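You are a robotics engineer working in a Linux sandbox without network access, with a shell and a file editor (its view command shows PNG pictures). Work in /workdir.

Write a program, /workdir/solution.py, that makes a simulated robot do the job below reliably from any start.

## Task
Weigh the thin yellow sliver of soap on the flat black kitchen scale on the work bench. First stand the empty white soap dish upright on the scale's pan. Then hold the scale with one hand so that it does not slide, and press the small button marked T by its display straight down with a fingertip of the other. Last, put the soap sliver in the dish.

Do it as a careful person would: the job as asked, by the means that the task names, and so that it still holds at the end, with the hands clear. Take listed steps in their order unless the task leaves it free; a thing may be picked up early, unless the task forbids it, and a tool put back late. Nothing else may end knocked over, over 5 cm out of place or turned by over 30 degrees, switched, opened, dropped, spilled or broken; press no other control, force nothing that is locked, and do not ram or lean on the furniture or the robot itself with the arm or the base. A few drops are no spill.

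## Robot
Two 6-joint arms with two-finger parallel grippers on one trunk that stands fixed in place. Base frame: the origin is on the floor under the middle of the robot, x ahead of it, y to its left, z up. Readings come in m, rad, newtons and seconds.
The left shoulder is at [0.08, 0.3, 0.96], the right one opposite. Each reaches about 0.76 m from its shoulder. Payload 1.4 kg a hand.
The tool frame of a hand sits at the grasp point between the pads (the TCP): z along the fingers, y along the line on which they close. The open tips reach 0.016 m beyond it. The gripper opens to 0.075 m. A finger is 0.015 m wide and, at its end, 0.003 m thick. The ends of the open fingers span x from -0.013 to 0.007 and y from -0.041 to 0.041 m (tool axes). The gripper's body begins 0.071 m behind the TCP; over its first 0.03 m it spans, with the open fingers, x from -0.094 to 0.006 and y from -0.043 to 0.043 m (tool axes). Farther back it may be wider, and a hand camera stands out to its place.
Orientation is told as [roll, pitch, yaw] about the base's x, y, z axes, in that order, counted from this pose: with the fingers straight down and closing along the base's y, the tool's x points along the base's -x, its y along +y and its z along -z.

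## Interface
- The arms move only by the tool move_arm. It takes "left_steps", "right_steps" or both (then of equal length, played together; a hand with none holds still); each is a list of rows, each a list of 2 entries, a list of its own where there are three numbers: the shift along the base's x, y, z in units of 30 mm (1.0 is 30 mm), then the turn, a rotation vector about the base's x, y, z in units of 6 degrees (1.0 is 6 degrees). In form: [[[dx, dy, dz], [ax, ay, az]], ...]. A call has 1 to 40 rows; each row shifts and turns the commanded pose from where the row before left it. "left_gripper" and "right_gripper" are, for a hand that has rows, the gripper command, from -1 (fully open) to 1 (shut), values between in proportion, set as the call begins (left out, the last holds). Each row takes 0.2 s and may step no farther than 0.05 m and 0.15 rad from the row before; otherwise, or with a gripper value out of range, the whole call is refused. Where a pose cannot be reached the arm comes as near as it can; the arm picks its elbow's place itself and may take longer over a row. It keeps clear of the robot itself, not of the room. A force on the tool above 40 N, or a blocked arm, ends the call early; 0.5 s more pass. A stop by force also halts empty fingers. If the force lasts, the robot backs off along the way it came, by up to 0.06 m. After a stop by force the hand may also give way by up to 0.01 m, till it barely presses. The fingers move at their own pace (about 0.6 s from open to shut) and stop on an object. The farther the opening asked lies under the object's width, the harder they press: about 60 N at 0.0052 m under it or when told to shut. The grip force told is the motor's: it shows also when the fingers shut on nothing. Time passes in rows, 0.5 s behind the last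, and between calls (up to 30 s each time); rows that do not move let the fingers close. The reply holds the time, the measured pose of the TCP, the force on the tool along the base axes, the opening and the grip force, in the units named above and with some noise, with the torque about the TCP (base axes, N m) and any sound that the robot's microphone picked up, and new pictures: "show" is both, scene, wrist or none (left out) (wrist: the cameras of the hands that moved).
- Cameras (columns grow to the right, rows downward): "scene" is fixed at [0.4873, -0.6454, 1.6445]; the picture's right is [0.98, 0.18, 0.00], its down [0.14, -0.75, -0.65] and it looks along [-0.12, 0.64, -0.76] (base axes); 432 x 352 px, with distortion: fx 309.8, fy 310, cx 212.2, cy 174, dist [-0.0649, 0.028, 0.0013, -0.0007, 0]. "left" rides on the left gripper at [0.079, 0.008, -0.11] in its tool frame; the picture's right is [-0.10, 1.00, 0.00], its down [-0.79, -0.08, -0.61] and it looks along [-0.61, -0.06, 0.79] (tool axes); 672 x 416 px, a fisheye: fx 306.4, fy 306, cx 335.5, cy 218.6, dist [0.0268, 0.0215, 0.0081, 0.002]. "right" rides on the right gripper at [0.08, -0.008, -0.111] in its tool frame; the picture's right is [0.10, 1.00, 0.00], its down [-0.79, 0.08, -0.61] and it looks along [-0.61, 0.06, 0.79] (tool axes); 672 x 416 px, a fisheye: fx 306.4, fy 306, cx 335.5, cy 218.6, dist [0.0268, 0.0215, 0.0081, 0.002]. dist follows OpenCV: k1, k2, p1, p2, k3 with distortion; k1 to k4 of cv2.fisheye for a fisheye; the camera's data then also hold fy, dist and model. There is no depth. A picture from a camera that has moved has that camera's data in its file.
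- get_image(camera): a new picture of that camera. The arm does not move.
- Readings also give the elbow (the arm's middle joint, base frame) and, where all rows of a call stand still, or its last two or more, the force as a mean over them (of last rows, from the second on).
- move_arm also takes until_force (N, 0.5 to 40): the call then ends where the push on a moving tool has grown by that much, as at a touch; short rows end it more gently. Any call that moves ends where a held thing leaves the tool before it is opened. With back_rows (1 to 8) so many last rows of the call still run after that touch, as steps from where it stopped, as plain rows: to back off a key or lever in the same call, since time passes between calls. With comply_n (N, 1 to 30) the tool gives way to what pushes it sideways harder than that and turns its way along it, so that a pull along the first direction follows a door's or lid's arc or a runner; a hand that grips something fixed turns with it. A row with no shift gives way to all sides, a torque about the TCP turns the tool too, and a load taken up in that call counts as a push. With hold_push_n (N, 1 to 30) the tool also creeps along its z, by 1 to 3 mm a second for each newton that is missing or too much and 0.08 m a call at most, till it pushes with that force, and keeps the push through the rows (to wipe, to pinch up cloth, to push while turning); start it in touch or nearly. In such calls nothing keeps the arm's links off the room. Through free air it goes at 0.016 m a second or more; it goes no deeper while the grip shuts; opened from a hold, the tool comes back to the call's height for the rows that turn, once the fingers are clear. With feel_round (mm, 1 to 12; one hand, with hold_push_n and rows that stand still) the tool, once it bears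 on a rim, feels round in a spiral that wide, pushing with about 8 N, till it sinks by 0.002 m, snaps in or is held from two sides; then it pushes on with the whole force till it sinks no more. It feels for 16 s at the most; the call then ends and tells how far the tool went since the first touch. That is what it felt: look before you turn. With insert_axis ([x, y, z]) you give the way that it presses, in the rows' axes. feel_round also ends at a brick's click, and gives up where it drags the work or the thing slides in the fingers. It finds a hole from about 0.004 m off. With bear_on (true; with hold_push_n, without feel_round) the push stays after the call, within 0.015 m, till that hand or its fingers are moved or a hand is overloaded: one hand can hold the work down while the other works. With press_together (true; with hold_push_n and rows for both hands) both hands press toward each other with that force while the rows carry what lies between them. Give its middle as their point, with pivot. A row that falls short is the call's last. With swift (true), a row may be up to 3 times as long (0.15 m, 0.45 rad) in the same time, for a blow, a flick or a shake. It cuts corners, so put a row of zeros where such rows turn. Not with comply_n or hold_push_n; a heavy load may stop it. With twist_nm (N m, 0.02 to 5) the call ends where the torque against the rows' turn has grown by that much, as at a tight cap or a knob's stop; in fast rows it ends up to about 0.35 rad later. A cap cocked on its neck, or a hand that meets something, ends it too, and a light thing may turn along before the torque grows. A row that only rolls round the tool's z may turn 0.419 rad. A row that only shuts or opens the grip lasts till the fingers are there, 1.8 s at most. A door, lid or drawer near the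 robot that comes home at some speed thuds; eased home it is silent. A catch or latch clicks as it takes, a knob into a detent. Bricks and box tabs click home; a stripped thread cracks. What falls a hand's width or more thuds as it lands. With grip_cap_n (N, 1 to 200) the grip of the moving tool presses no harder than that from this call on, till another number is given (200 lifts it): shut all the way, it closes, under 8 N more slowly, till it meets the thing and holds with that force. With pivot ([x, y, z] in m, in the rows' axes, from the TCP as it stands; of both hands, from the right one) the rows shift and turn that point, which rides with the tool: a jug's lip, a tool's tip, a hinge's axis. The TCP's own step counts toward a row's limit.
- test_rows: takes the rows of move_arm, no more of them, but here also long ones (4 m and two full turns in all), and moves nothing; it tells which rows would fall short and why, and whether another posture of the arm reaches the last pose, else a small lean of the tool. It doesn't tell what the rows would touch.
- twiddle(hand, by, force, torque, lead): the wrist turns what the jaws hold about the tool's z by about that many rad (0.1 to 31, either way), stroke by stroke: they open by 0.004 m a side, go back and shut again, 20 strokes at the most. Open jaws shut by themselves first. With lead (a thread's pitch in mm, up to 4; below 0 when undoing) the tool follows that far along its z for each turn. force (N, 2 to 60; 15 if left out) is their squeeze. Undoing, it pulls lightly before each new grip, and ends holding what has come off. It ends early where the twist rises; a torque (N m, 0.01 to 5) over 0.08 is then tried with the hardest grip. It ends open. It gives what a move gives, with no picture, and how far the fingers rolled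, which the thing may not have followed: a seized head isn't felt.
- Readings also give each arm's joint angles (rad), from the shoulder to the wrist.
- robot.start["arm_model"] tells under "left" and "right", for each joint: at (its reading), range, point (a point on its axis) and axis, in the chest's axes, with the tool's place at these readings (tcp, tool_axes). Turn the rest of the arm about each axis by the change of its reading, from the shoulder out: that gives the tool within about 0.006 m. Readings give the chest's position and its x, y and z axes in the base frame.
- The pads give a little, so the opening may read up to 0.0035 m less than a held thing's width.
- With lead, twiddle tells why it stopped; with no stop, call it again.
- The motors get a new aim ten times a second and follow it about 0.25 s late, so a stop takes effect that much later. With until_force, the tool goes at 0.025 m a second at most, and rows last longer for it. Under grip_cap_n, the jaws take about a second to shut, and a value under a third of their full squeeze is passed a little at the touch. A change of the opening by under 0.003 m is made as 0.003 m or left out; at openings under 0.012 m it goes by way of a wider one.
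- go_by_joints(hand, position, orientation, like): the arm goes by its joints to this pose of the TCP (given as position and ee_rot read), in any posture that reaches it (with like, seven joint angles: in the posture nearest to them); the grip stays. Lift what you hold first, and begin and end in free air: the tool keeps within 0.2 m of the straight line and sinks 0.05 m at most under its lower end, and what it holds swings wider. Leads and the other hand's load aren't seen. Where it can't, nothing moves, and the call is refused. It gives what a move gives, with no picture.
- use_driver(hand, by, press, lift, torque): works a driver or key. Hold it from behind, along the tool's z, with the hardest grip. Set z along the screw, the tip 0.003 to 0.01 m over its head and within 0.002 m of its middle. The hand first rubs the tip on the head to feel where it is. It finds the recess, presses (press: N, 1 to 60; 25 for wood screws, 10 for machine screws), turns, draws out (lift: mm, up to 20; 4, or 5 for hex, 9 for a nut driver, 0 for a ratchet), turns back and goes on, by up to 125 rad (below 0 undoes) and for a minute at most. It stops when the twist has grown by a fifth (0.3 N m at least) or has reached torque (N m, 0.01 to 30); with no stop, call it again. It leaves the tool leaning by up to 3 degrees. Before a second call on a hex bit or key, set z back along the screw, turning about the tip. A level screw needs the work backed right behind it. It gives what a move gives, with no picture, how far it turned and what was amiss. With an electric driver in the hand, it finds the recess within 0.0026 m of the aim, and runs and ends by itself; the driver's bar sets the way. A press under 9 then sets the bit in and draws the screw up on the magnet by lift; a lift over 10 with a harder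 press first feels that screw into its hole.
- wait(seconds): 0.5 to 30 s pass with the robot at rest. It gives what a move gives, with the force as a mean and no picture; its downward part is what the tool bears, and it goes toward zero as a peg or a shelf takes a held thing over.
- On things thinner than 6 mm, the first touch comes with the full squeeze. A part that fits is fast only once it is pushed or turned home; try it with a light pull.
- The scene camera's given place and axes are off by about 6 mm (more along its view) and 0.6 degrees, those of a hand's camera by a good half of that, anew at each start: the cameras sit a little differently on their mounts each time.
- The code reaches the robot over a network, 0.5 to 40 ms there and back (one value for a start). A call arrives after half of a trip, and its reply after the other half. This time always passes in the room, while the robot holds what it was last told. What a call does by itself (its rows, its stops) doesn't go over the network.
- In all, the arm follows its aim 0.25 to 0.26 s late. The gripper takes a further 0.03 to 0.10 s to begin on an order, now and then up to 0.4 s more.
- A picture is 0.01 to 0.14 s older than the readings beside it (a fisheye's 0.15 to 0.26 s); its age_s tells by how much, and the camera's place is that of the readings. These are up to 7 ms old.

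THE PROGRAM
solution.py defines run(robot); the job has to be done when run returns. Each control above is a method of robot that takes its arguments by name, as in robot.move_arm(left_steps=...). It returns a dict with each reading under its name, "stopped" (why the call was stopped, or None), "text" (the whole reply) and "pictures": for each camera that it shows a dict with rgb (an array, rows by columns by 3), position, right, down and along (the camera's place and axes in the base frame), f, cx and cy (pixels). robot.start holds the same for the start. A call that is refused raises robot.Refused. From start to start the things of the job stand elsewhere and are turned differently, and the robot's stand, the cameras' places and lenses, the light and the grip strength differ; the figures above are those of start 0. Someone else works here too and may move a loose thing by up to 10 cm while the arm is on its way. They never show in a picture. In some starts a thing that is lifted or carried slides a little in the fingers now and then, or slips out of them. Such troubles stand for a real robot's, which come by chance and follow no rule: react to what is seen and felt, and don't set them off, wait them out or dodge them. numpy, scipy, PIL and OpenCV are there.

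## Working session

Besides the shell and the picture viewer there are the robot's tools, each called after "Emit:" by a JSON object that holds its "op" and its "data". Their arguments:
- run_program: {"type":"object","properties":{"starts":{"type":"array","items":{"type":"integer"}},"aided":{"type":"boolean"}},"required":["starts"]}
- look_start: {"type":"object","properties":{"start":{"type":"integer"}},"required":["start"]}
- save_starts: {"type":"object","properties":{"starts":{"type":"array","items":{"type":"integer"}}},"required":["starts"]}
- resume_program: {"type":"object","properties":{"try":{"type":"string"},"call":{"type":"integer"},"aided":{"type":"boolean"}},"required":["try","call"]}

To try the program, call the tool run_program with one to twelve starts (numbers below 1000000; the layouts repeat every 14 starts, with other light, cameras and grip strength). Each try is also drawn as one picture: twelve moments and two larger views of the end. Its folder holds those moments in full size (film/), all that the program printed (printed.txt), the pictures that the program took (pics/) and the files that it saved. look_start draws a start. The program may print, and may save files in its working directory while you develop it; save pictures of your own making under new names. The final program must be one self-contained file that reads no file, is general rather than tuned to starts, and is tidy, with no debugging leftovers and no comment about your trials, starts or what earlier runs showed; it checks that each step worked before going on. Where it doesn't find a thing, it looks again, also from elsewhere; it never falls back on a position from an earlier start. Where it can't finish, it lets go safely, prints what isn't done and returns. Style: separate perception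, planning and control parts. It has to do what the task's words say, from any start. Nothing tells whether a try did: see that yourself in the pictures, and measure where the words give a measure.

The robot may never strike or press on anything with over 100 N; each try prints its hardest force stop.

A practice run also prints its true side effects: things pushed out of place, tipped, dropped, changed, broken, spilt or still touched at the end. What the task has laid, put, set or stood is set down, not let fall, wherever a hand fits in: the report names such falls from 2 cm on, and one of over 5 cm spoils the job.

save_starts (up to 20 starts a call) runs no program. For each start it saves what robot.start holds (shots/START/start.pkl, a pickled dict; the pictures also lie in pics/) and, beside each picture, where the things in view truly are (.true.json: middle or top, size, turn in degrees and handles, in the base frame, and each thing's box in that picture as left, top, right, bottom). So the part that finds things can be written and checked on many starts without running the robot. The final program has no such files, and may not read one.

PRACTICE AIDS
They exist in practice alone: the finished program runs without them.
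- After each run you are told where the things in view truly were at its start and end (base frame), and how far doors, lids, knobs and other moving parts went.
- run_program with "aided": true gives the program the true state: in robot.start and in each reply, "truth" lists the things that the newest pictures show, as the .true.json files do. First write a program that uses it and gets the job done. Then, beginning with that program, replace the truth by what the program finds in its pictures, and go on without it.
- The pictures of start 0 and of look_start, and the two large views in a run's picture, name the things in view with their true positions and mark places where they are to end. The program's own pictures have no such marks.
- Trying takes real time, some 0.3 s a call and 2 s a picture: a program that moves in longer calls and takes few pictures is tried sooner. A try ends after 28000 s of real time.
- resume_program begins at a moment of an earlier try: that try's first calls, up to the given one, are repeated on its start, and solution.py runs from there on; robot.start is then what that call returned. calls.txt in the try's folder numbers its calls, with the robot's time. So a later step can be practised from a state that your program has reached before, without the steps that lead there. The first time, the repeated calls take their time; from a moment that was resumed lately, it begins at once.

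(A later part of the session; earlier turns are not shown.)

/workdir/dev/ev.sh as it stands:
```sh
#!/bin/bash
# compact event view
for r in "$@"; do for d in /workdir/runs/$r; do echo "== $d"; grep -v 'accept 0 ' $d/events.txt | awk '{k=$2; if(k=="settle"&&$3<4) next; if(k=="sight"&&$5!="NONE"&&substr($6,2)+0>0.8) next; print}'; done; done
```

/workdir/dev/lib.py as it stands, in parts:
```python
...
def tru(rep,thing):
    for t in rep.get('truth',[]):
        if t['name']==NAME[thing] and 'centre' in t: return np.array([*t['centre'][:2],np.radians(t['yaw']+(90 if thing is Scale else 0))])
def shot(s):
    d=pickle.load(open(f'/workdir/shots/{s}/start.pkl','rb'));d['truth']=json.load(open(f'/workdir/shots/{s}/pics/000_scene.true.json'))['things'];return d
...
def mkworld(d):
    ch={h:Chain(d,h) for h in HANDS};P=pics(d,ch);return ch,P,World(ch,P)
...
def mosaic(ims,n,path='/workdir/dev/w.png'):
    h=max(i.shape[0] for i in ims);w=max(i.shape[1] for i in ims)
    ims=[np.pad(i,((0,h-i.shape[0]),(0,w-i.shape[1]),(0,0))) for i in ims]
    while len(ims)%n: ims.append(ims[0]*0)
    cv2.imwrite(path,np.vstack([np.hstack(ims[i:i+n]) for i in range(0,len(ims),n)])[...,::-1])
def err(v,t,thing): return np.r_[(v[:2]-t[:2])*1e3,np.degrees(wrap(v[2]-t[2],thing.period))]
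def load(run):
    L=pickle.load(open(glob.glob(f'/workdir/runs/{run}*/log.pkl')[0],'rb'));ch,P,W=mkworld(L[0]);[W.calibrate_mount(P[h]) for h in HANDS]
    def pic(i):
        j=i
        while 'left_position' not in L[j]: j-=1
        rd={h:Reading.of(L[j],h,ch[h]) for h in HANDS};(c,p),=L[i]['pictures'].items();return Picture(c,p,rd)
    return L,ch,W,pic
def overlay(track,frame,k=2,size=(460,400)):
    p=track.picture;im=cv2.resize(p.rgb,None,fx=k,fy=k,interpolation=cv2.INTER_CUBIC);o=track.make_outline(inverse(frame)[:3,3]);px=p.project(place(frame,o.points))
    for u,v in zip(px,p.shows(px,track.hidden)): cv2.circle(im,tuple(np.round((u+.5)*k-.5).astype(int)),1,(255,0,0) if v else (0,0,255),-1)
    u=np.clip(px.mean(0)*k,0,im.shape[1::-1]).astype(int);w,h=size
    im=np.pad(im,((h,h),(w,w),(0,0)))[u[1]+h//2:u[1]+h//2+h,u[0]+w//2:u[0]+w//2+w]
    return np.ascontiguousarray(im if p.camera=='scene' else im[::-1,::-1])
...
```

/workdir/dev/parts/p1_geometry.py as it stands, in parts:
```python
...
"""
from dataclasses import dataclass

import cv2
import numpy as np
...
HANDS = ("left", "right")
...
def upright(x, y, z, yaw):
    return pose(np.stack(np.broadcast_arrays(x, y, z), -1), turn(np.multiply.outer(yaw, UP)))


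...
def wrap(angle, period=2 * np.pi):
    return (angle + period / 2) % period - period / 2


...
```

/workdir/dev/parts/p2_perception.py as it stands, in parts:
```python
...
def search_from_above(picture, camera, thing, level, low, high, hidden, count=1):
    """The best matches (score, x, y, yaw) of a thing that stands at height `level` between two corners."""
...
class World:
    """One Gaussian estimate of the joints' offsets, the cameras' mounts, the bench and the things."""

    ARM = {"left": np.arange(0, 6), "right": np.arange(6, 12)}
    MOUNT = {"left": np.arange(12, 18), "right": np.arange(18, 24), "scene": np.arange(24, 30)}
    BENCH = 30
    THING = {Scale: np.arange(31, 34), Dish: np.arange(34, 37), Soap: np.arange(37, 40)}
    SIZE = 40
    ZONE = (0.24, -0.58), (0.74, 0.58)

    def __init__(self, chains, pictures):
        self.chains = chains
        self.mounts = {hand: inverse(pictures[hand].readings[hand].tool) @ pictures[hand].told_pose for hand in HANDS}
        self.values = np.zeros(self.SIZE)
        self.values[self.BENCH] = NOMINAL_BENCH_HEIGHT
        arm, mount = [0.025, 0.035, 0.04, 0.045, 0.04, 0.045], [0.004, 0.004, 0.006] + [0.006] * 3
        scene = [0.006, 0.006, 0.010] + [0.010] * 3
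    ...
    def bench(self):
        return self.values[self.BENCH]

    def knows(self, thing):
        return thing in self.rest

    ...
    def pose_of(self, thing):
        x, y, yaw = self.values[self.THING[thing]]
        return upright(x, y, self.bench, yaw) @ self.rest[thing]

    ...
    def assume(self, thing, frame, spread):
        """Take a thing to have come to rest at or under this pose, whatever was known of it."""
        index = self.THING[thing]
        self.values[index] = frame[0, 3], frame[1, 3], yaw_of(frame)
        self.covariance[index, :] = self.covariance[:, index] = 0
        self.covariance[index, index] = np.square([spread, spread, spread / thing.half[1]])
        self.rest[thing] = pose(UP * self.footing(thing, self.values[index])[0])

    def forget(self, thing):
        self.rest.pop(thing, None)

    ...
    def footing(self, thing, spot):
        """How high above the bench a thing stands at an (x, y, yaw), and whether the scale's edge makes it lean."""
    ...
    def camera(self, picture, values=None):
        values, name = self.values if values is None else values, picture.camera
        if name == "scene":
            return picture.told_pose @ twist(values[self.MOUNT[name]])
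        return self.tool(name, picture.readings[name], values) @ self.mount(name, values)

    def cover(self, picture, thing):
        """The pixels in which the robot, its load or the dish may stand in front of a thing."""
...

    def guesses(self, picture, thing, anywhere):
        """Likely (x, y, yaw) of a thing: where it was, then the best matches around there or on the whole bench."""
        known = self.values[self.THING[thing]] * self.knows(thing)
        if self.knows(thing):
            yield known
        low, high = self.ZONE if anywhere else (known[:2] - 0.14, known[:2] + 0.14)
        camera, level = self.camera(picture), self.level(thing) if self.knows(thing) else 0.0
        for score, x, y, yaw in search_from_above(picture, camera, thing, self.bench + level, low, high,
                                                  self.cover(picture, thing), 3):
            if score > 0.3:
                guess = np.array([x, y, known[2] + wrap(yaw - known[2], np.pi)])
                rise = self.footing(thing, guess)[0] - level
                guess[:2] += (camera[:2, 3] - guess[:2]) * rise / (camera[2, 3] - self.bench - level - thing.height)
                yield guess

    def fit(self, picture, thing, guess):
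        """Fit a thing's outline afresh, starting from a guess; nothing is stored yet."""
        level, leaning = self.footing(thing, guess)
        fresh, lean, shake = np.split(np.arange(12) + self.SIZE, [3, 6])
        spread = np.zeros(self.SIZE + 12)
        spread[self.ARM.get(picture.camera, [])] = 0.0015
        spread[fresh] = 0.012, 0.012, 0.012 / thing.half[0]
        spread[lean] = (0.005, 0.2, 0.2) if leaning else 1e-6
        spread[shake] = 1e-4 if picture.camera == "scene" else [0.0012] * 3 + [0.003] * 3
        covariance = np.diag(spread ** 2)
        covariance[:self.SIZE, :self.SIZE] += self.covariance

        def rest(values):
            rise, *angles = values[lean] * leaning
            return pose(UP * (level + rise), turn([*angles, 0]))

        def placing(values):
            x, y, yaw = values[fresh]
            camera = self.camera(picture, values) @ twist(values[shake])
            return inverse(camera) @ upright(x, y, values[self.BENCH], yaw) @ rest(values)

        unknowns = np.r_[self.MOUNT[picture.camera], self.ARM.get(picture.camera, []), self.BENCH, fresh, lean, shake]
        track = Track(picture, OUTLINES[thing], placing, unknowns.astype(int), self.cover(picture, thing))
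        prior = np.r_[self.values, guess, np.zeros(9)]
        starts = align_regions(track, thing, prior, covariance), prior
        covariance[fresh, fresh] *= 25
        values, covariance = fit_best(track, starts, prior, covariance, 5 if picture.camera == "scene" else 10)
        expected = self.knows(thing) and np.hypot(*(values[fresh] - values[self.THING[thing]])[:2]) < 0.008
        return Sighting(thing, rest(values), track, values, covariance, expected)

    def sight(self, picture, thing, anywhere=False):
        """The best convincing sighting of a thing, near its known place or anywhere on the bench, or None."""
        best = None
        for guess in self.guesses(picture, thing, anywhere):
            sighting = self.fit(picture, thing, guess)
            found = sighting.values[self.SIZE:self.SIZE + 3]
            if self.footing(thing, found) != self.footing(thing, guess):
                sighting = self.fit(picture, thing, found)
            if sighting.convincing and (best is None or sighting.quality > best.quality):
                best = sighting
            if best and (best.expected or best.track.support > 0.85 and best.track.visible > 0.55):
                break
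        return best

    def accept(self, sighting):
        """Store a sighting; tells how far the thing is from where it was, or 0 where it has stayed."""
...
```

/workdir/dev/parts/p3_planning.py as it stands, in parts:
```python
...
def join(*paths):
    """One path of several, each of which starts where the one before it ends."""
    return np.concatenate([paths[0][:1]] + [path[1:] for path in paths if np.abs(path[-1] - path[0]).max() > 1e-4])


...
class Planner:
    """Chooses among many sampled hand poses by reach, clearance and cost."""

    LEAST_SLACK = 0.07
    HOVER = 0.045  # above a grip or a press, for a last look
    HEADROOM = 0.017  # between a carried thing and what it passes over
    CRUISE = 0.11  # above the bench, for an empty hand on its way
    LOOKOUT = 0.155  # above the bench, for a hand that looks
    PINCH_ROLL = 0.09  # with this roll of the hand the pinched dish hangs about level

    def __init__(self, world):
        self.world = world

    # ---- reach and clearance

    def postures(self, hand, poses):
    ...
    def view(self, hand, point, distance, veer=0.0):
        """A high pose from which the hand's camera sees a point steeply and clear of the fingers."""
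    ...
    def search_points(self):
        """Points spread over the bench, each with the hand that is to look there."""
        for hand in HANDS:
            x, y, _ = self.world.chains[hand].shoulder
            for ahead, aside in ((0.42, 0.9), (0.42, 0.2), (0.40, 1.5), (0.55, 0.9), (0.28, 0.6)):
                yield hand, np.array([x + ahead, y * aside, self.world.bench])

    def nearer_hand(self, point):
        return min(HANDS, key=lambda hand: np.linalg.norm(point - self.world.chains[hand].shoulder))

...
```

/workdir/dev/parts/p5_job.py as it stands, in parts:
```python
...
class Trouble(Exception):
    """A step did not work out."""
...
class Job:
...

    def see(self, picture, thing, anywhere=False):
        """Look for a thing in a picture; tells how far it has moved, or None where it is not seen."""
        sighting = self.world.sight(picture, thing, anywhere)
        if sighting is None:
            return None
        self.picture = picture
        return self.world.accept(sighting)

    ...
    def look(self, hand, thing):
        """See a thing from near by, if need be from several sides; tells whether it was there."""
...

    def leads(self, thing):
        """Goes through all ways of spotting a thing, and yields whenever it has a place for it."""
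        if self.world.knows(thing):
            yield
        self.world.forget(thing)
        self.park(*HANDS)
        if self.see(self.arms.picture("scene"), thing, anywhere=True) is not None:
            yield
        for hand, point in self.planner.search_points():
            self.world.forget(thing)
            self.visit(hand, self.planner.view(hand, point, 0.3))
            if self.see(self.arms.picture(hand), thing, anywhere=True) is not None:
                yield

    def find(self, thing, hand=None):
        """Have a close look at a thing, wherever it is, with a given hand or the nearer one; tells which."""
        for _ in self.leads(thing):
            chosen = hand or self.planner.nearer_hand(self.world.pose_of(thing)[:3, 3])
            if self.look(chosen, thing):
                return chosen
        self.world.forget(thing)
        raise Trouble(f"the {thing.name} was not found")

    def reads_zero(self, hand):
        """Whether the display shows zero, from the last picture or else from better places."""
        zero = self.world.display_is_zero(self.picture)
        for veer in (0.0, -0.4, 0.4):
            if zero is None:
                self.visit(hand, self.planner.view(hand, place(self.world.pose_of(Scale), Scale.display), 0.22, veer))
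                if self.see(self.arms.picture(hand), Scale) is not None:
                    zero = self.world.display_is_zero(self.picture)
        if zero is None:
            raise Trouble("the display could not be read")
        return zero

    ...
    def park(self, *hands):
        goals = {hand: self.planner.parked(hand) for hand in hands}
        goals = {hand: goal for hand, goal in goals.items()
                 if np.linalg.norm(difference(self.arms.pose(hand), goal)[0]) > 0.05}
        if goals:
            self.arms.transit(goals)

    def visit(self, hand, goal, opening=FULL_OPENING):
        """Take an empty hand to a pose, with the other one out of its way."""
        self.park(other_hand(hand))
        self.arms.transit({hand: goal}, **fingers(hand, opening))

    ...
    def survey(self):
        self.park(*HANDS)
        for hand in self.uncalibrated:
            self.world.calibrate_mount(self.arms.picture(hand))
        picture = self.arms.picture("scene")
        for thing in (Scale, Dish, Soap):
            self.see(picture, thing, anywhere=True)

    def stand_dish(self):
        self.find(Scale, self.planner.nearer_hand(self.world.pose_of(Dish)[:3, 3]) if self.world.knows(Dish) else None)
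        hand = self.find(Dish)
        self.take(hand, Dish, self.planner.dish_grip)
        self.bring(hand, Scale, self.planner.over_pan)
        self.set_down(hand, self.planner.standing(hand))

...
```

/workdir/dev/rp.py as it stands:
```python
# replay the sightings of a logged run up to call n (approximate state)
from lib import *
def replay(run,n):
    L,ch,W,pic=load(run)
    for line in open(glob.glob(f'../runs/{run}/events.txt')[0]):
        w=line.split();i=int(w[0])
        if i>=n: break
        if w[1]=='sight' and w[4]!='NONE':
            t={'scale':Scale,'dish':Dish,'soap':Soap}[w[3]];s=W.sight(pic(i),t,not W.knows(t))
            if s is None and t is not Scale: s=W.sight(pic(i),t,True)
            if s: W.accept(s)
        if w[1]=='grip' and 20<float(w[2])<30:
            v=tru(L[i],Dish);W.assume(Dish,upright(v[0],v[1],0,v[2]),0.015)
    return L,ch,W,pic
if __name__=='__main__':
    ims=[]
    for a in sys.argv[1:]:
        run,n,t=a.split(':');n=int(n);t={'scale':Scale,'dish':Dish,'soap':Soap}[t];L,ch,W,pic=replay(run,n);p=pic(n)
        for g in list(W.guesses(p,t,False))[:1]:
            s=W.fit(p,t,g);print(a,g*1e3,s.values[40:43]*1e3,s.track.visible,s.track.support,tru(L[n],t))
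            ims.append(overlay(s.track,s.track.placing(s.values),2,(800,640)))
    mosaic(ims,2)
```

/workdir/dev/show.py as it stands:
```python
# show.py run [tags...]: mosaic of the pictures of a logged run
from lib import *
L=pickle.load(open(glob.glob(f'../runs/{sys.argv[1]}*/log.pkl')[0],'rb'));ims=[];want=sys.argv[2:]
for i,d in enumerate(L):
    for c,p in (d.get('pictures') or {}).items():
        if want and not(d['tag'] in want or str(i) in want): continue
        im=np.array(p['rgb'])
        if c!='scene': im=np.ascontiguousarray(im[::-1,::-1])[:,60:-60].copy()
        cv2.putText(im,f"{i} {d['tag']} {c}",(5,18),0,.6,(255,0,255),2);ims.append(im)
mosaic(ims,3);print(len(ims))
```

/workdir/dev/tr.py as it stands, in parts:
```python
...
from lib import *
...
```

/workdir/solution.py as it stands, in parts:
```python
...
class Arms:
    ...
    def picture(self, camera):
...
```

```bash
cd /workdir/dev; ./ev.sh '010_start*' | grep -v 'accept inf\|sight scene\|soap_in\|display_is_zero [TF]\| grip \|touch_down True\|refit_held True\|push 9' | cut -c1-120; python tr.py 010_start7 | grep -v 'soap sliver'; python tr.py 010_start8 | grep -v 'soap sliver';  OMP_NUM_THREADS=1 python clr.py 010_start7 010_start8 010_start10
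```

```text
== /workdir/runs/010_start10
55 push 7 clicks1 tip[-84.8 -54.9  20.8] tilt13 F[-5.2 -2.2  5.1] lead[ -6.6  -3.9 -21.2]
78 laying [-8.   0.  11.1] pitch4 tool36
81 settle 5.4
82 laying [-4.  -0.  11.1] pitch4 tool36
== /workdir/runs/010_start11
36 sight left dish v0.84 s0.77 lv18 tilt0 [494.7 -17.9]
56 push 7 clicks1 tip[-86.1 -55.1  18.9] tilt6 F[-4.2 -2.9  5.4] lead[ -3.6  -3.3 -17.4]
78 laying [4. 0. 7.] pitch0 tool24
80 laying [ 4. -0.  7.] pitch0 tool25
== /workdir/runs/010_start12
33 sight left scale v0.84 s0.78 lv0 tilt0 [578.1 -23.1]
33 sight left dish NONE
55 push 7 clicks1 tip[-85.9 -57.1  19.3] tilt15 F[-4.1 -2.1  5.3] lead[-10.5  -3.9 -24.2]
77 laying [-0. -0. 21.] pitch0 tool40
79 laying [-0.  0. 21.] pitch0 tool39
== /workdir/runs/010_start7
8 sight left dish NONE
10 sight left dish NONE
12 sight left dish NONE
14 sight left dish NONE
27 sight left scale NONE
44 sight left dish v1.00 s0.77 lv18 tilt0 [508.2 -12.3]
64 push 7 clicks1 tip[-85.9 -55.8  20.4] tilt6 F[3.3 2.8 8.2] lead[ -2.4  -1.6 -17. ]
76 accept 70 bench857.2
89 laying [4. 0. 9.] pitch0 tool29
92 laying [4. 0. 9.] pitch0 tool29
== /workdir/runs/010_start8
8 accept 86 bench858.8
33 sight left scale v0.85 s0.78 lv0 tilt0 [578.2 -27.3]
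33 sight left dish NONE
56 push 7 clicks1 tip[-85.6 -55.5  16.9] tilt15 F[-5.  -2.8  4.9] lead[-12.6  -5.9 -24.9]
79 laying [ 0.   0.  15.2] pitch12 tool45
82 laying [ 8. -0.  9.] pitch0 tool40
== /workdir/runs/010_start9
8 sight left dish v1.00 s0.79 lv0 tilt0 [462.7 229. ]
33 sight left dish NONE
53 push 7 clicks1 tip[-87.4 -55.   17.9] tilt3 F[-3.1 -0.8  6.2] lead[ -2.   -1.6 -16.5]
61 display_is_zero None
77 laying [ 4. -0.  7.] pitch0 tool25
79 laying [ 4. -0.  7.] pitch0 tool25
87 display_is_zero None
== 010_start7
22 stand_dish.take.grip soap dish [ 362.  230.  883. -161.] -> [ 365.  228.  884. -157.]
23 stand_dish.take.straight soap dish [ 365.  228.  884. -157.] -> [ 364.  231.  905. -157.]
24 stand_dish.take.settle.straight soap dish [ 364.  231.  905. -157.] -> [ 365.  229.  910. -157.]
26 stand_dish.bring.carry soap dish [ 365.  229.  910. -157.] -> [ 492.   -2.  914. -147.]
29 stand_dish.set_down.straight soap dish [ 492.   -2.  914. -147.] -> [ 495.   -3.  904. -147.]
61 ton.touch_scale.touch_down.sink.straight stopped: None heard: click
== 010_start8
7 stand_dish.take.hover.visit.transit soap dish [509. 152. 883.  -2.] -> [451. 215. 883.  -2.]
14 stand_dish.take.straight soap dish [453. 214. 884.  -2.] -> [444. 213. 891.  -7.]
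15 stand_dish.take.settle.straight soap dish [444. 213. 891.  -7.] -> [454. 212. 903.  -6.]
17 stand_dish.bring.carry soap dish [454. 212. 903.  -6.] -> [590. -23. 908.  23.]
19 stand_dish.set_down.straight soap dish [590. -23. 908.  23.] -> [591. -19. 906.  24.]
22 d_dish.set_down.touch_down.sink.straight soap dish [592. -20. 904.  24.] -> [595. -22. 904.  24.]
24 stand_dish.set_down.release.grip soap dish [595. -22. 904.  24.] -> [595. -22. 901.  24.]
52 ton.touch_scale.touch_down.sink.straight stopped: None heard: click
== 010_start7
19 left stand_dish.take.hover.visit.transit {'dish': (18, 6, 10)}
75 right lay_soap.take.hover.visit.transit {'soap': (23, 11, 15)}
77 right lay_soap.take.hover.visit.transit {'soap': (22, 8, 12)}
100 right due_step.find.look.visit.transit {'dish': (19, 0, 8)}
== 010_start8
7 left stand_dish.take.hover.visit.transit {'dish': (12, 9, 13)}
9 left stand_dish.take.hover.visit.transit {'dish': (10, 6, 10)}
== 010_start10
7 left stand_dish.take.hover.visit.transit {'dish': (24, 8, 12)}
66 right lay_soap.take.hover.visit.transit {'soap': (17, 8, 12)}
91 right due_step.find.look.visit.transit {'dish': (14, 0, 8)}
```

```bash
cd /workdir/dev; head -34 ../runs/010_start7/events.txt; sed -n '13,26p' ../runs/010_start8/events.txt; OMP_NUM_THREADS=1 python show.py 010_start7 2 3 4 6 8 12 16 18 27
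```

```text
2 sight scene scale v1.00 s0.75 lv0 tilt0 [471.3 -26.9]
2 accept inf bench858.7
2 sight scene dish NONE
2 sight scene soap v1.00 s1.00 lv0 tilt0 [ 422.4 -258.5]
2 accept inf bench858.9
4 sight right scale v0.88 s0.93 lv0 tilt0 [478.9 -17.5]
4 accept 0 bench860.8
6 sight scene dish NONE
8 sight left dish NONE
10 sight left dish NONE
12 sight left dish NONE
14 sight left dish NONE
16 sight left dish v1.00 s1.00 lv0 tilt0 [367.6 229.9]
16 accept inf bench861.0
18 sight left dish v1.00 s1.00 lv0 tilt0 [367.9 228. ]
18 accept 0 bench861.3
20 sight left dish v1.00 s0.92 lv0 tilt0 [361.6 222.9]
20 accept 0 bench861.1
21 settle 0.8
22 grip 5.9
24 settle 1.1
25 refit_held True [ 24.  -47.3  37.1] tilt2
26 settle 2.5
27 refit_held True [ 23.9 -48.1  37.8] tilt0
27 sight left scale NONE
28 sight scene scale v0.86 s0.73 lv0 tilt0 [475.7 -19.2]
28 accept 0 bench861.2
33 touch_down True tip45.1 F[ 9.7 -4.4  5.1] load22.6
35 grip 21.9
39 sight right scale v0.74 s0.91 lv0 tilt0 [476.2 -18.6]
39 accept 0 bench861.3
39 sight right dish v1.00 s0.87 lv18 tilt0 [504.1  -6.8]
39 accept 0 bench862.1
39 soap_in_dish False
10 sight left dish v1.00 s0.85 lv0 tilt0 [457.1 212.1]
10 accept 0 bench857.7
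12 settle 0.8
13 grip 6.8
15 settle 1.3
16 refit_held True [26.1 45.8 42.2] tilt5
17 settle 2.4
18 refit_held True [25.4 43.5 42.6] tilt2
18 sight left scale v0.43 s0.99 lv0 tilt0 [576.9 -25.4]
18 accept 0 bench857.9
22 touch_down True tip52.1 F[ 2.5 -1.9  1.3] load25.7
24 grip 21.6
28 sight right scale v0.79 s0.96 lv0 tilt0 [568.1 -15. ]
28 accept 0 bench856.9
8
```

View /workdir/dev/w.png

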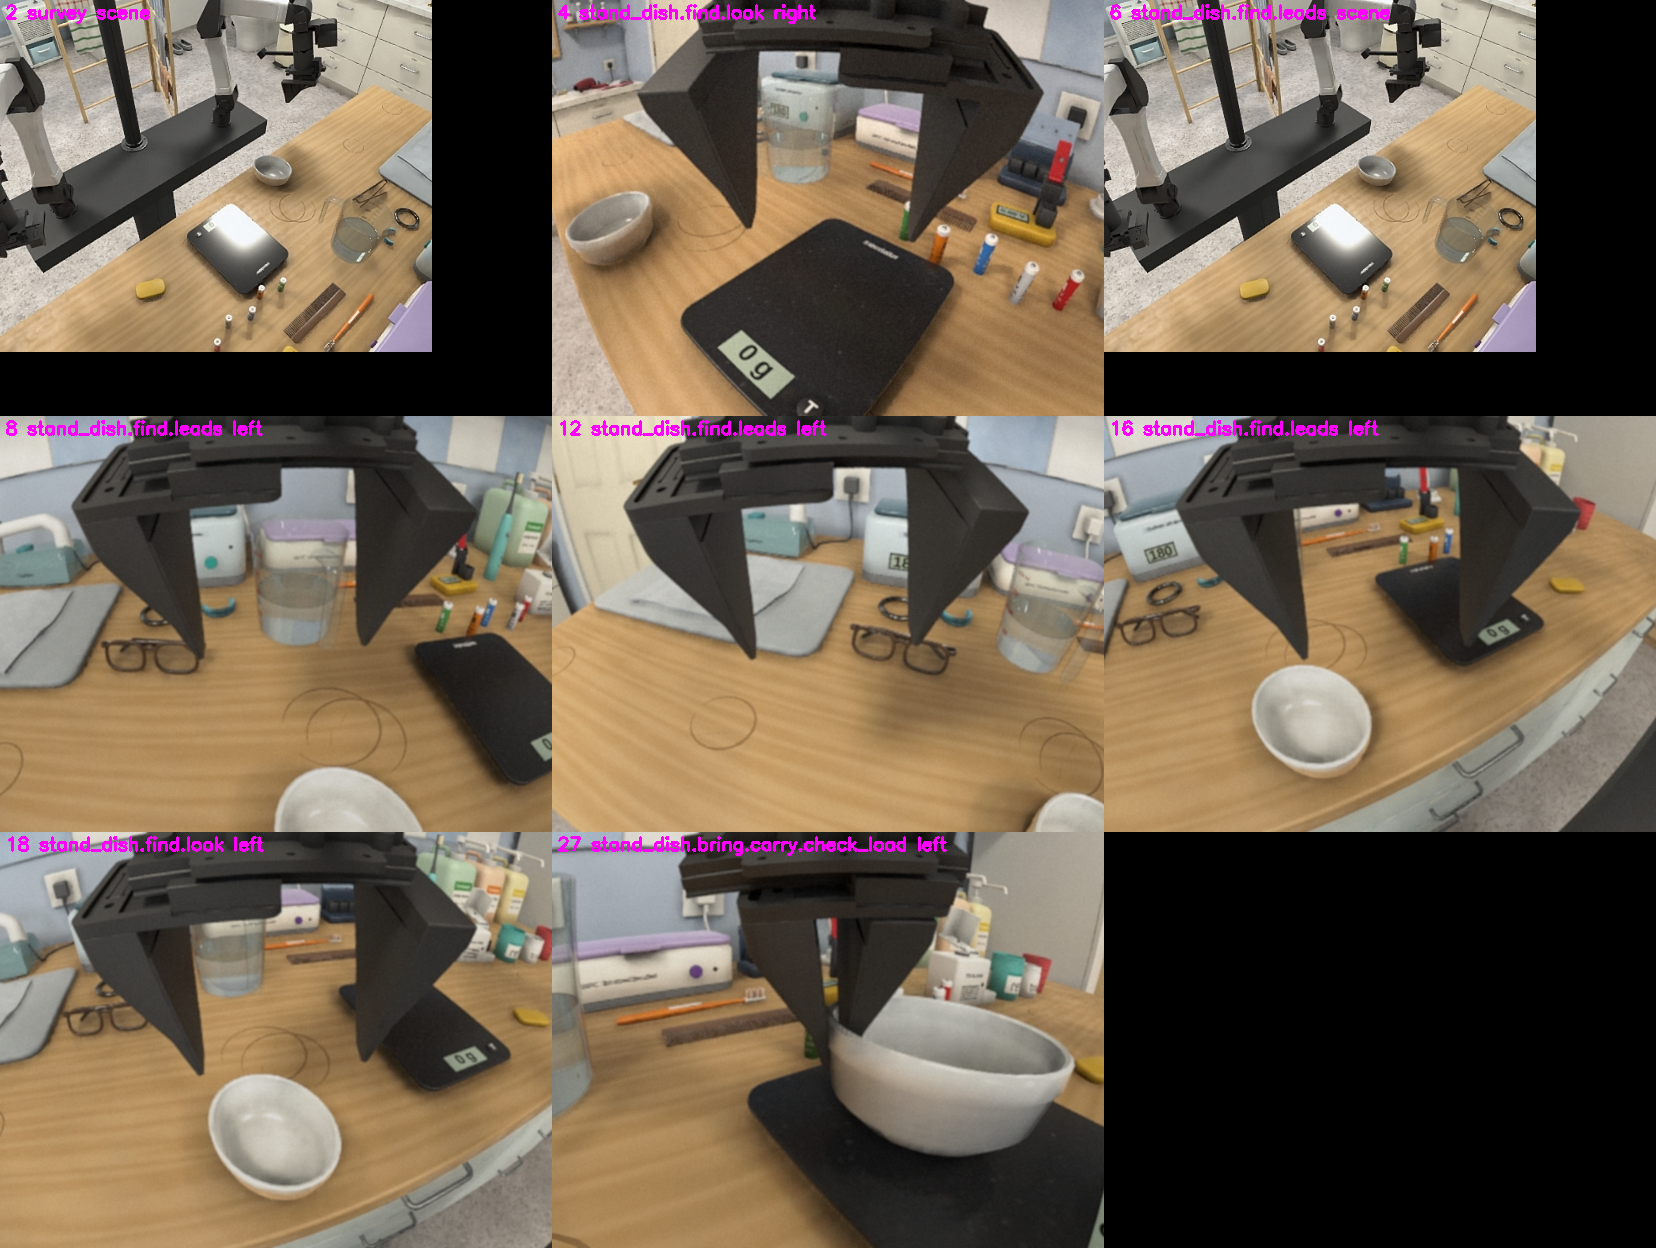

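Emit:
{"op": "save_starts", "data": {"starts": [20,21,22,23,24,25,26,27,28,29,30,31,32,33,34,35,36,37,38,39]}}

```text
shots/20: start.pkl, pics/000_scene.true.json, pics/000_right.true.json, pics/000_left.true.json
shots/21: start.pkl, pics/000_scene.true.json, pics/000_right.true.json, pics/000_left.true.json
shots/22: start.pkl, pics/000_scene.true.json, pics/000_right.true.json, pics/000_left.true.json
shots/23: start.pkl, pics/000_scene.true.json, pics/000_right.true.json, pics/000_left.true.json
shots/24: start.pkl, pics/000_scene.true.json, pics/000_right.true.json, pics/000_left.true.json
shots/25: start.pkl, pics/000_scene.true.json, pics/000_right.true.json, pics/000_left.true.json
shots/26: start.pkl, pics/000_scene.true.json, pics/000_right.true.json, pics/000_left.true.json
shots/27: start.pkl, pics/000_scene.true.json, pics/000_right.true.json, pics/000_left.true.json
shots/28: start.pkl, pics/000_scene.true.json, pics/000_right.true.json, pics/000_left.true.json
shots/29: start.pkl, pics/000_scene.true.json, pics/000_right.true.json, pics/000_left.true.json
shots/30: start.pkl, pics/000_scene.true.json, pics/000_right.true.json, pics/000_left.true.json
shots/31: start.pkl, pics/000_scene.true.json, pics/000_right.true.json, pics/000_left.true.json
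shots/32: start.pkl, pics/000_scene.true.json, pics/000_right.true.json, pics/000_left.true.json
shots/33: start.pkl, pics/000_scene.true.json, pics/000_right.true.json, pics/000_left.true.json
shots/34: start.pkl, pics/000_scene.true.json, pics/000_right.true.json, pics/000_left.true.json
shots/35: start.pkl, pics/000_scene.true.json, pics/000_right.true.json, pics/000_left.true.json
shots/36: start.pkl, pics/000_scene.true.json, pics/000_right.true.json, pics/000_left.true.json
shots/37: start.pkl, pics/000_scene.true.json, pics/000_right.true.json, pics/000_left.true.json
shots/38: start.pkl, pics/000_scene.true.json, pics/000_right.true.json, pics/000_left.true.json
shots/39: start.pkl, pics/000_scene.true.json, pics/000_right.true.json, pics/000_left.true.json
```

```bash
cd /workdir/dev; cat > t1.py <<'E'
# scene detection on saved starts and logged surveys
from lib import *
from multiprocessing import Pool
def one(a):
    if isinstance(a,int): d=shot(a);ch,P,W=mkworld(d);p=P['scene']
    else: L,ch,W,pic=load(a);p=pic(2);d=L[2]
    out=[];bad=[]
    for t in (Scale,Dish,Soap):
        T=tru(d,t);s=W.sight(p,t,True)
        if s is not None: W.accept(s)
        if T is None: out.append(f'{t.name} notruth '+('-' if s is None else f'FOUND {s.values[40:42]*1e3}'));continue
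        if s is None or np.hypot(*err(s.values[40:43],T,t)[:2])>30 or abs(err(s.values[40:43],T,t)[2])>25:
            f=W.fit(p,t,T);sc=search_from_above(p,W.camera(p),t,W.bench,*W.ZONE,W.cover(p,t),3)
            out.append(f"{t.name} {'MISS' if s is None else 'WRONG '+str(err(s.values[40:43],T,t))} true-fit v{f.track.visible:.2f} s{f.track.support:.2f} search "+' '.join(f'{m[0]:.2f}@{np.hypot(m[1]-T[0],m[2]-T[1])*1e3:.0f}' for m in sc))
            im=overlay(f.track,f.track.placing(f.values),4,(320,260));cv2.putText(im,f'{a} {t.name}',(3,16),0,.55,(255,0,255),2);bad.append(im)
        elif s.track.support<.72: out.append(f'({t.name} s{s.track.support:.2f})')
    return a,out,bad
if __name__=='__main__':
    A=sorted(int(x.split('/')[-1]) for x in glob.glob('../shots/*'))+[x.split('/')[-1] for x in sorted(glob.glob('../runs/0[01]*')) if x.split('/')[-1][:3]>='008']
    ims=[]
    for a,out,bad in Pool(2).imap(one,A):
        if out: print(a,' | '.join(out))
        ims+=bad
    print(len(A),len(ims));mosaic(ims[:25],5)
E
time OMP_NUM_THREADS=1 python t1.py
```

```text
1 scale MISS true-fit v1.00 s0.61 search 0.83@3 0.31@248 0.21@454 | dish WRONG [-149.     4.8  -72.3] true-fit v1.00 s0.62 search 0.59@9 0.44@156 0.41@247
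2 (scale s0.69) | soap MISS true-fit v0.11 s0.17 search 0.24@609 0.23@839 0.22@69
3 dish MISS true-fit v0.77 s0.51 search 0.46@599 0.42@19 0.39@544
7 dish MISS true-fit v1.00 s0.55 search 0.62@6 0.54@268 0.43@645
11 (dish s0.72)
12 dish MISS true-fit v0.80 s0.64 search 0.65@12 0.56@584 0.48@281
16 soap MISS true-fit v0.29 s0.94 search 0.28@13 0.22@619 0.21@110
17 (dish s0.64) | soap MISS true-fit v0.61 s0.76 search 0.29@2 0.24@627 0.21@678
19 dish WRONG [ 261.1 -768.6   45.3] true-fit v0.62 s0.74 search 0.51@611 0.45@239 0.42@788
21 dish WRONG [295.5   0.2 -71. ] true-fit v1.00 s0.68 search 0.70@19 0.55@595 0.48@297
27 dish WRONG [  79.5 -374.3    5.8] true-fit v1.00 s0.53 search 0.56@9 0.49@342 0.39@360
29 dish WRONG [ 289.8 -520.7  -33. ] true-fit v1.00 s0.55 search 0.60@20 0.45@585 0.40@284
30 scale MISS true-fit v0.97 s0.59 search 0.62@4 0.35@654 0.20@387 | soap MISS true-fit v0.16 s0.56 search 0.26@609 0.22@16 0.21@477
31 dish MISS true-fit v1.00 s0.59 search 0.70@3 0.49@219 0.42@231
33 (dish s0.70)
35 dish MISS true-fit v1.00 s0.52 search 0.58@4 0.55@241 0.46@296
009_start1 scale MISS true-fit v1.00 s0.60 search 0.83@3 0.26@248 0.22@630 | (dish s0.64)
009_start3 (dish s0.69)
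010_start11 dish WRONG [-11.   28.4   8.4] true-fit v1.00 s0.91 search 0.86@27 0.52@591 0.44@590
010_start7 dish MISS true-fit v1.00 s0.56 search 0.62@6 0.55@487 0.54@268
54 19
real	0m28.764s
user	0m54.092s
sys	0m1.570s
```

View /workdir/dev/w.png

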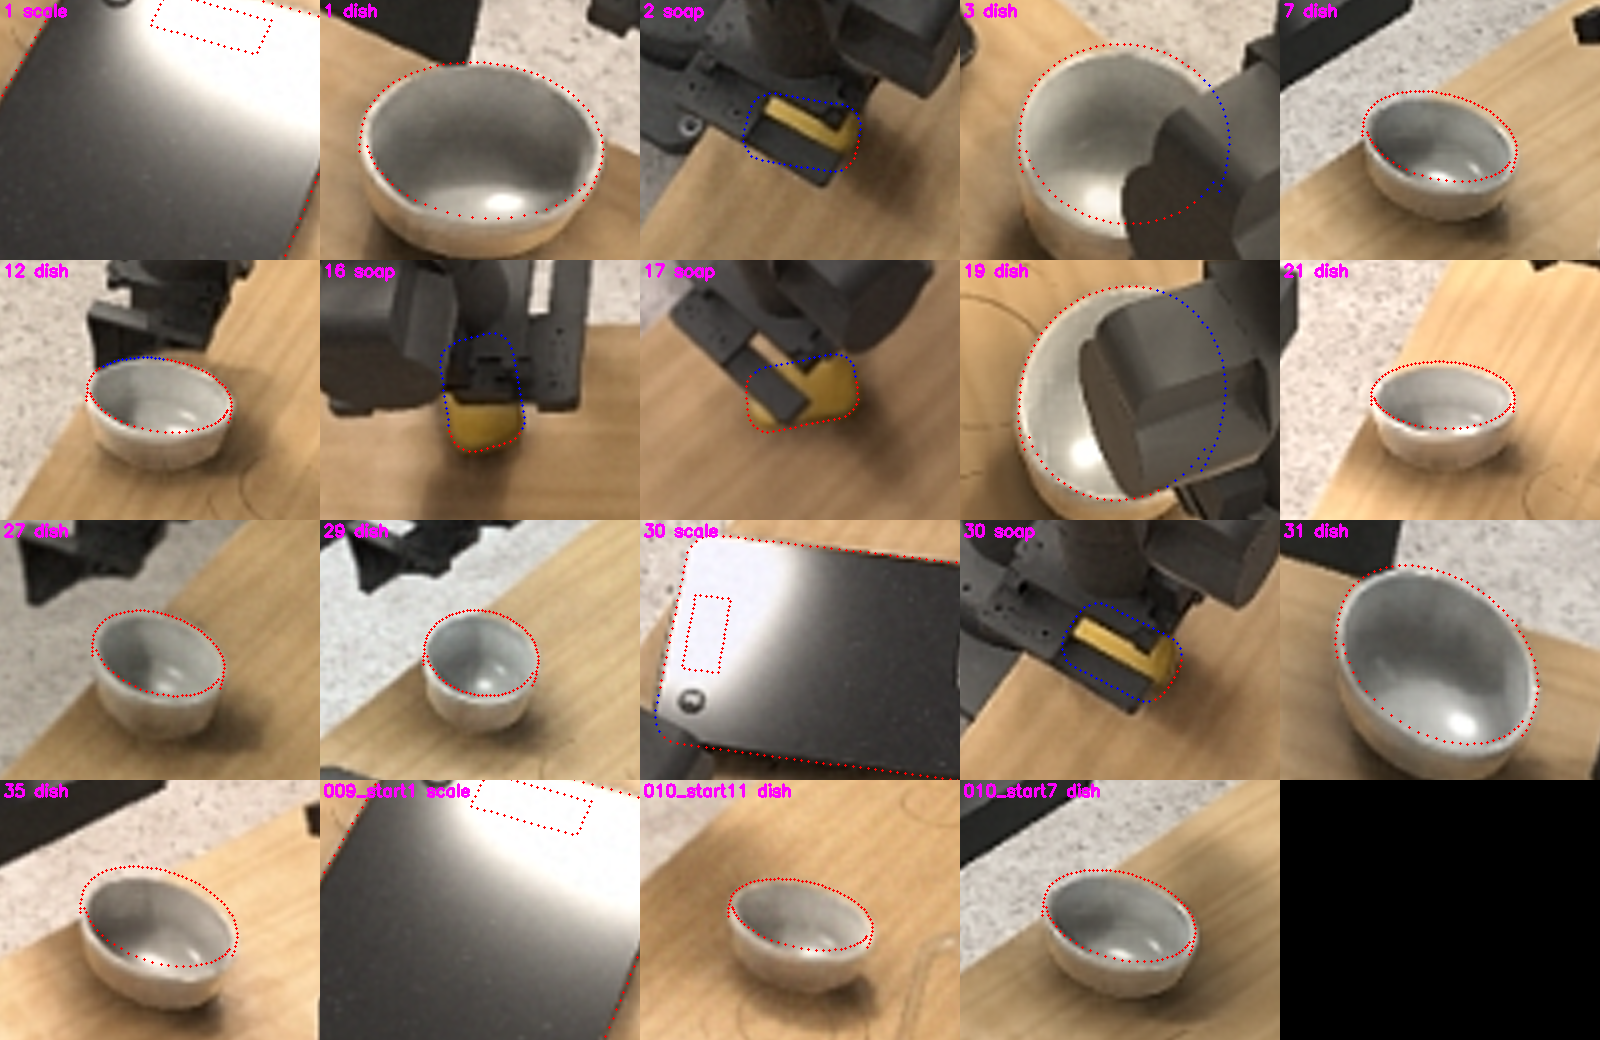

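```bash
cd /workdir/dev; grep -h refit_held ../runs/010_start{8,10,12}/events.txt; python - <<'E'
p='parts/p5_job.py';s=open(p).read()
a=s.index('    def leads');b=s.index('    def reads_zero')
s=s[:a]+'''    def leads(self, thing):
        """Goes through all ways of spotting a thing, and yields whenever it has a likely place for it."""
        if self.world.knows(thing):
            yield
        self.park(*HANDS)
        yield from self.world.spot(self.arms.picture("scene"), thing, 2)
        for hand, point in self.planner.search_points():
            self.visit(hand, self.planner.view(hand, point, 0.3))
            yield from self.world.spot(self.arms.picture(hand), thing, 1)

    def find(self, thing, hand=None):
        """Have a close look at a thing, wherever it is, with a given hand or the nearer one; tells which."""
        in_vain = []
        for _ in self.leads(thing):
            point = self.world.pose_of(thing)[:3, 3]
            if all(np.linalg.norm(point - other) > 0.04 for other in in_vain):
                chosen = hand or self.planner.nearer_hand(point)
                if self.look(chosen, thing):
                    return chosen
                in_vain.append(point)
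            self.world.forget(thing)
        raise Trouble(f"the {thing.name} was not found")

'''+s[b:]
s=s.replace('''    def see(self, picture, thing, anywhere=False):
        """Look for a thing in a picture; tells how far it has moved, or None where it is not seen."""
        sighting = self.world.sight(picture, thing, anywhere)
''','''    def see(self, picture, thing):
        """Look for a thing around its known place; tells how far it has moved, or None where it is not seen."""
        sighting = self.world.sight(picture, thing)
''')
s=s.replace("            self.see(picture, thing, anywhere=True)\n","            next(self.world.spot(picture, thing, 1), None)\n")
s=s.replace('''        self.find(Scale, self.planner.nearer_hand(self.world.pose_of(Dish)[:3, 3]) if self.world.knows(Dish) else None)
        hand = self.find(Dish)
''','''        hand = self.find(Dish)
        self.find(Scale, hand)
''')
open(p,'w').write(s)

p='parts/p2_perception.py';s=open(p).read()
a=s.index('    def guesses');b=s.index('    def fit(self')
s=s[:a]+'''    def matches(self, picture, thing, count):
        """The best (x, y, yaw) of a thing by its colour: around its known place, or else on the whole bench."""
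        known = self.values[self.THING[thing]] * self.knows(thing)
        low, high = (known[:2] - 0.14, known[:2] + 0.14) if self.knows(thing) else self.ZONE
        camera, level = self.camera(picture), self.level(thing) if self.knows(thing) else 0.0
        for score, x, y, yaw in search_from_above(picture, camera, thing, self.bench + level, low, high,
                                                  self.cover(picture, thing), count):
            if score > (0.3 if self.knows(thing) else 0.4):
                guess = np.array([x, y, known[2] + wrap(yaw - known[2], np.pi)])
                rise = self.footing(thing, guess)[0] - level
                guess[:2] += (camera[:2, 3] - guess[:2]) * rise / (camera[2, 3] - self.bench - level - thing.height)
                yield guess

    def spot(self, picture, thing, count):
        """Takes a thing of unknown place to be at each of its likeliest places in turn, and yields there."""
        for guess in list(self.matches(picture, thing, count)):
            sighting = self.fit(picture, thing, guess)
            if sighting.convincing:
                self.accept(sighting)
            else:
                self.assume(thing, upright(*guess[:2], 0, guess[2]), 0.02)
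            yield

'''+s[b:]
s=s.replace('''    def sight(self, picture, thing, anywhere=False):
        """The best convincing sighting of a thing, near its known place or anywhere on the bench, or None."""
        best = None
        for guess in self.guesses(picture, thing, anywhere):
''','''    def sight(self, picture, thing):
        """The best convincing sighting of a thing at or around its known place, or None."""
        best = None
        for guess in chained([self.values[self.THING[thing]]], self.matches(picture, thing, 3)):
''')
s=s.replace("ZONE = (0.24, -0.58), (0.74, 0.58)","ZONE = (0.24, -0.58), (0.72, 0.58)  # the part of the bench that the hands reach")
open(p,'w').write(s)
p='parts/p1_geometry.py';s=open(p).read()
s=s.replace("from dataclasses import dataclass\n","from dataclasses import dataclass\nfrom itertools import chain as chained\n")
open(p,'w').write(s)
p='parts/p3_planning.py';s=open(p).read()
s=s.replace("HEADROOM = 0.017","HEADROOM = 0.02").replace("LOOKOUT = 0.155","LOOKOUT = 0.17")
s=s.replace('''        for hand in HANDS:
            x, y, _ = self.world.chains[hand].shoulder
            for ahead, aside in ((0.42, 0.9), (0.42, 0.2), (0.40, 1.5), (0.55, 0.9), (0.28, 0.6)):
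                yield hand, np.array([x + ahead, y * aside, self.world.bench])
''','''        for ahead, aside in ((0.35, 0.8), (0.47, 0.9), (0.40, 0.2), (0.38, 1.5)):
            for hand in HANDS:
                x, y, _ = self.world.chains[hand].shoulder
                yield hand, np.array([x + ahead, y * aside, self.world.bench])
''')
open(p,'w').write(s)
p='t1.py';s=open(p).read()
s=s.replace('''T=tru(d,t);s=W.sight(p,t,True)
        if s is not None: W.accept(s)
''','''T=tru(d,t);next(W.spot(p,t,1),None);s=types.SimpleNamespace(values=np.r_[np.zeros(40),W.values[W.THING[t]]]) if W.knows(t) else None
''').replace("        elif s.track.support<.72: out.append(f'({t.name} s{s.track.support:.2f})')\n","")
open(p,'w').write(s)
p='rp.py';s=open(p).read()
s=s.replace('''s=W.sight(pic(i),t,not W.knows(t))
            if s is None and t is not Scale: s=W.sight(pic(i),t,True)
''','''W.knows(t) or next(W.spot(pic(i),t,1),None);s=W.sight(pic(i),t)
''').replace("for g in list(W.guesses(p,t,False))[:1]:","for g in [W.values[W.THING[t]]]:").replace("    L,ch,W,pic=load(run)\n","    L,ch,W,pic=load(run);[next(W.spot(pic(2),t,1),None) for t in (Scale,Dish,Soap)]\n",1)
open(p,'w').write(s)
E
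OMP_NUM_THREADS=1 python t1.py;  cat parts/p[1-59]_*.py > ../solution.py
```

```text
16 refit_held True [26.1 45.8 42.2] tilt5
18 refit_held True [25.4 43.5 42.6] tilt2
79 refit_held True [15.8  0.4 21.7] tilt11
82 refit_held True [10.1  0.2 21.6] tilt4
15 refit_held True [22.2 47.9 43.5] tilt3
18 refit_held True [22.1 48.  44.1] tilt0
78 refit_held True [ 5.   0.3 20.5] tilt1
82 refit_held True [ 5.3  0.1 19.3] tilt4
13 refit_held True [21.6 44.8 42.2] tilt4
15 refit_held True [21.2 45.6 43.1] tilt1
77 refit_held True [ 6.1  0.5 19. ] tilt1
79 refit_held True [ 6.2  0.9 18.2] tilt0
2 soap MISS true-fit v0.11 s0.17 search 0.24@609 0.23@839 0.22@69
3 dish WRONG [ 289. -525.   45.] true-fit v0.76 s0.52 search 0.45@599 0.42@19 0.39@544
12 soap MISS true-fit v1.00 s0.98 search 0.31@14 0.21@147 0.21@80
16 soap MISS true-fit v0.29 s0.94 search 0.28@13 0.22@619 0.21@110
17 soap MISS true-fit v0.61 s0.76 search 0.29@2 0.24@625 0.21@678
19 dish WRONG [ 223. -571.   36.] true-fit v0.62 s0.74 search 0.51@613 0.45@237 0.41@7
25 dish WRONG [150. 252. -84.] true-fit v0.69 s0.93 search 0.58@293 0.48@18 0.47@471
27 soap MISS true-fit v0.52 s1.00 search 0.33@15 0.26@596 0.22@461
30 soap MISS true-fit v0.16 s0.56 search 0.26@609 0.22@16 0.21@477
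010_start11 dish WRONG [-11.   28.3   8.6] true-fit v1.00 s0.91 search 0.86@28 0.52@591 0.44@590
54 10
```

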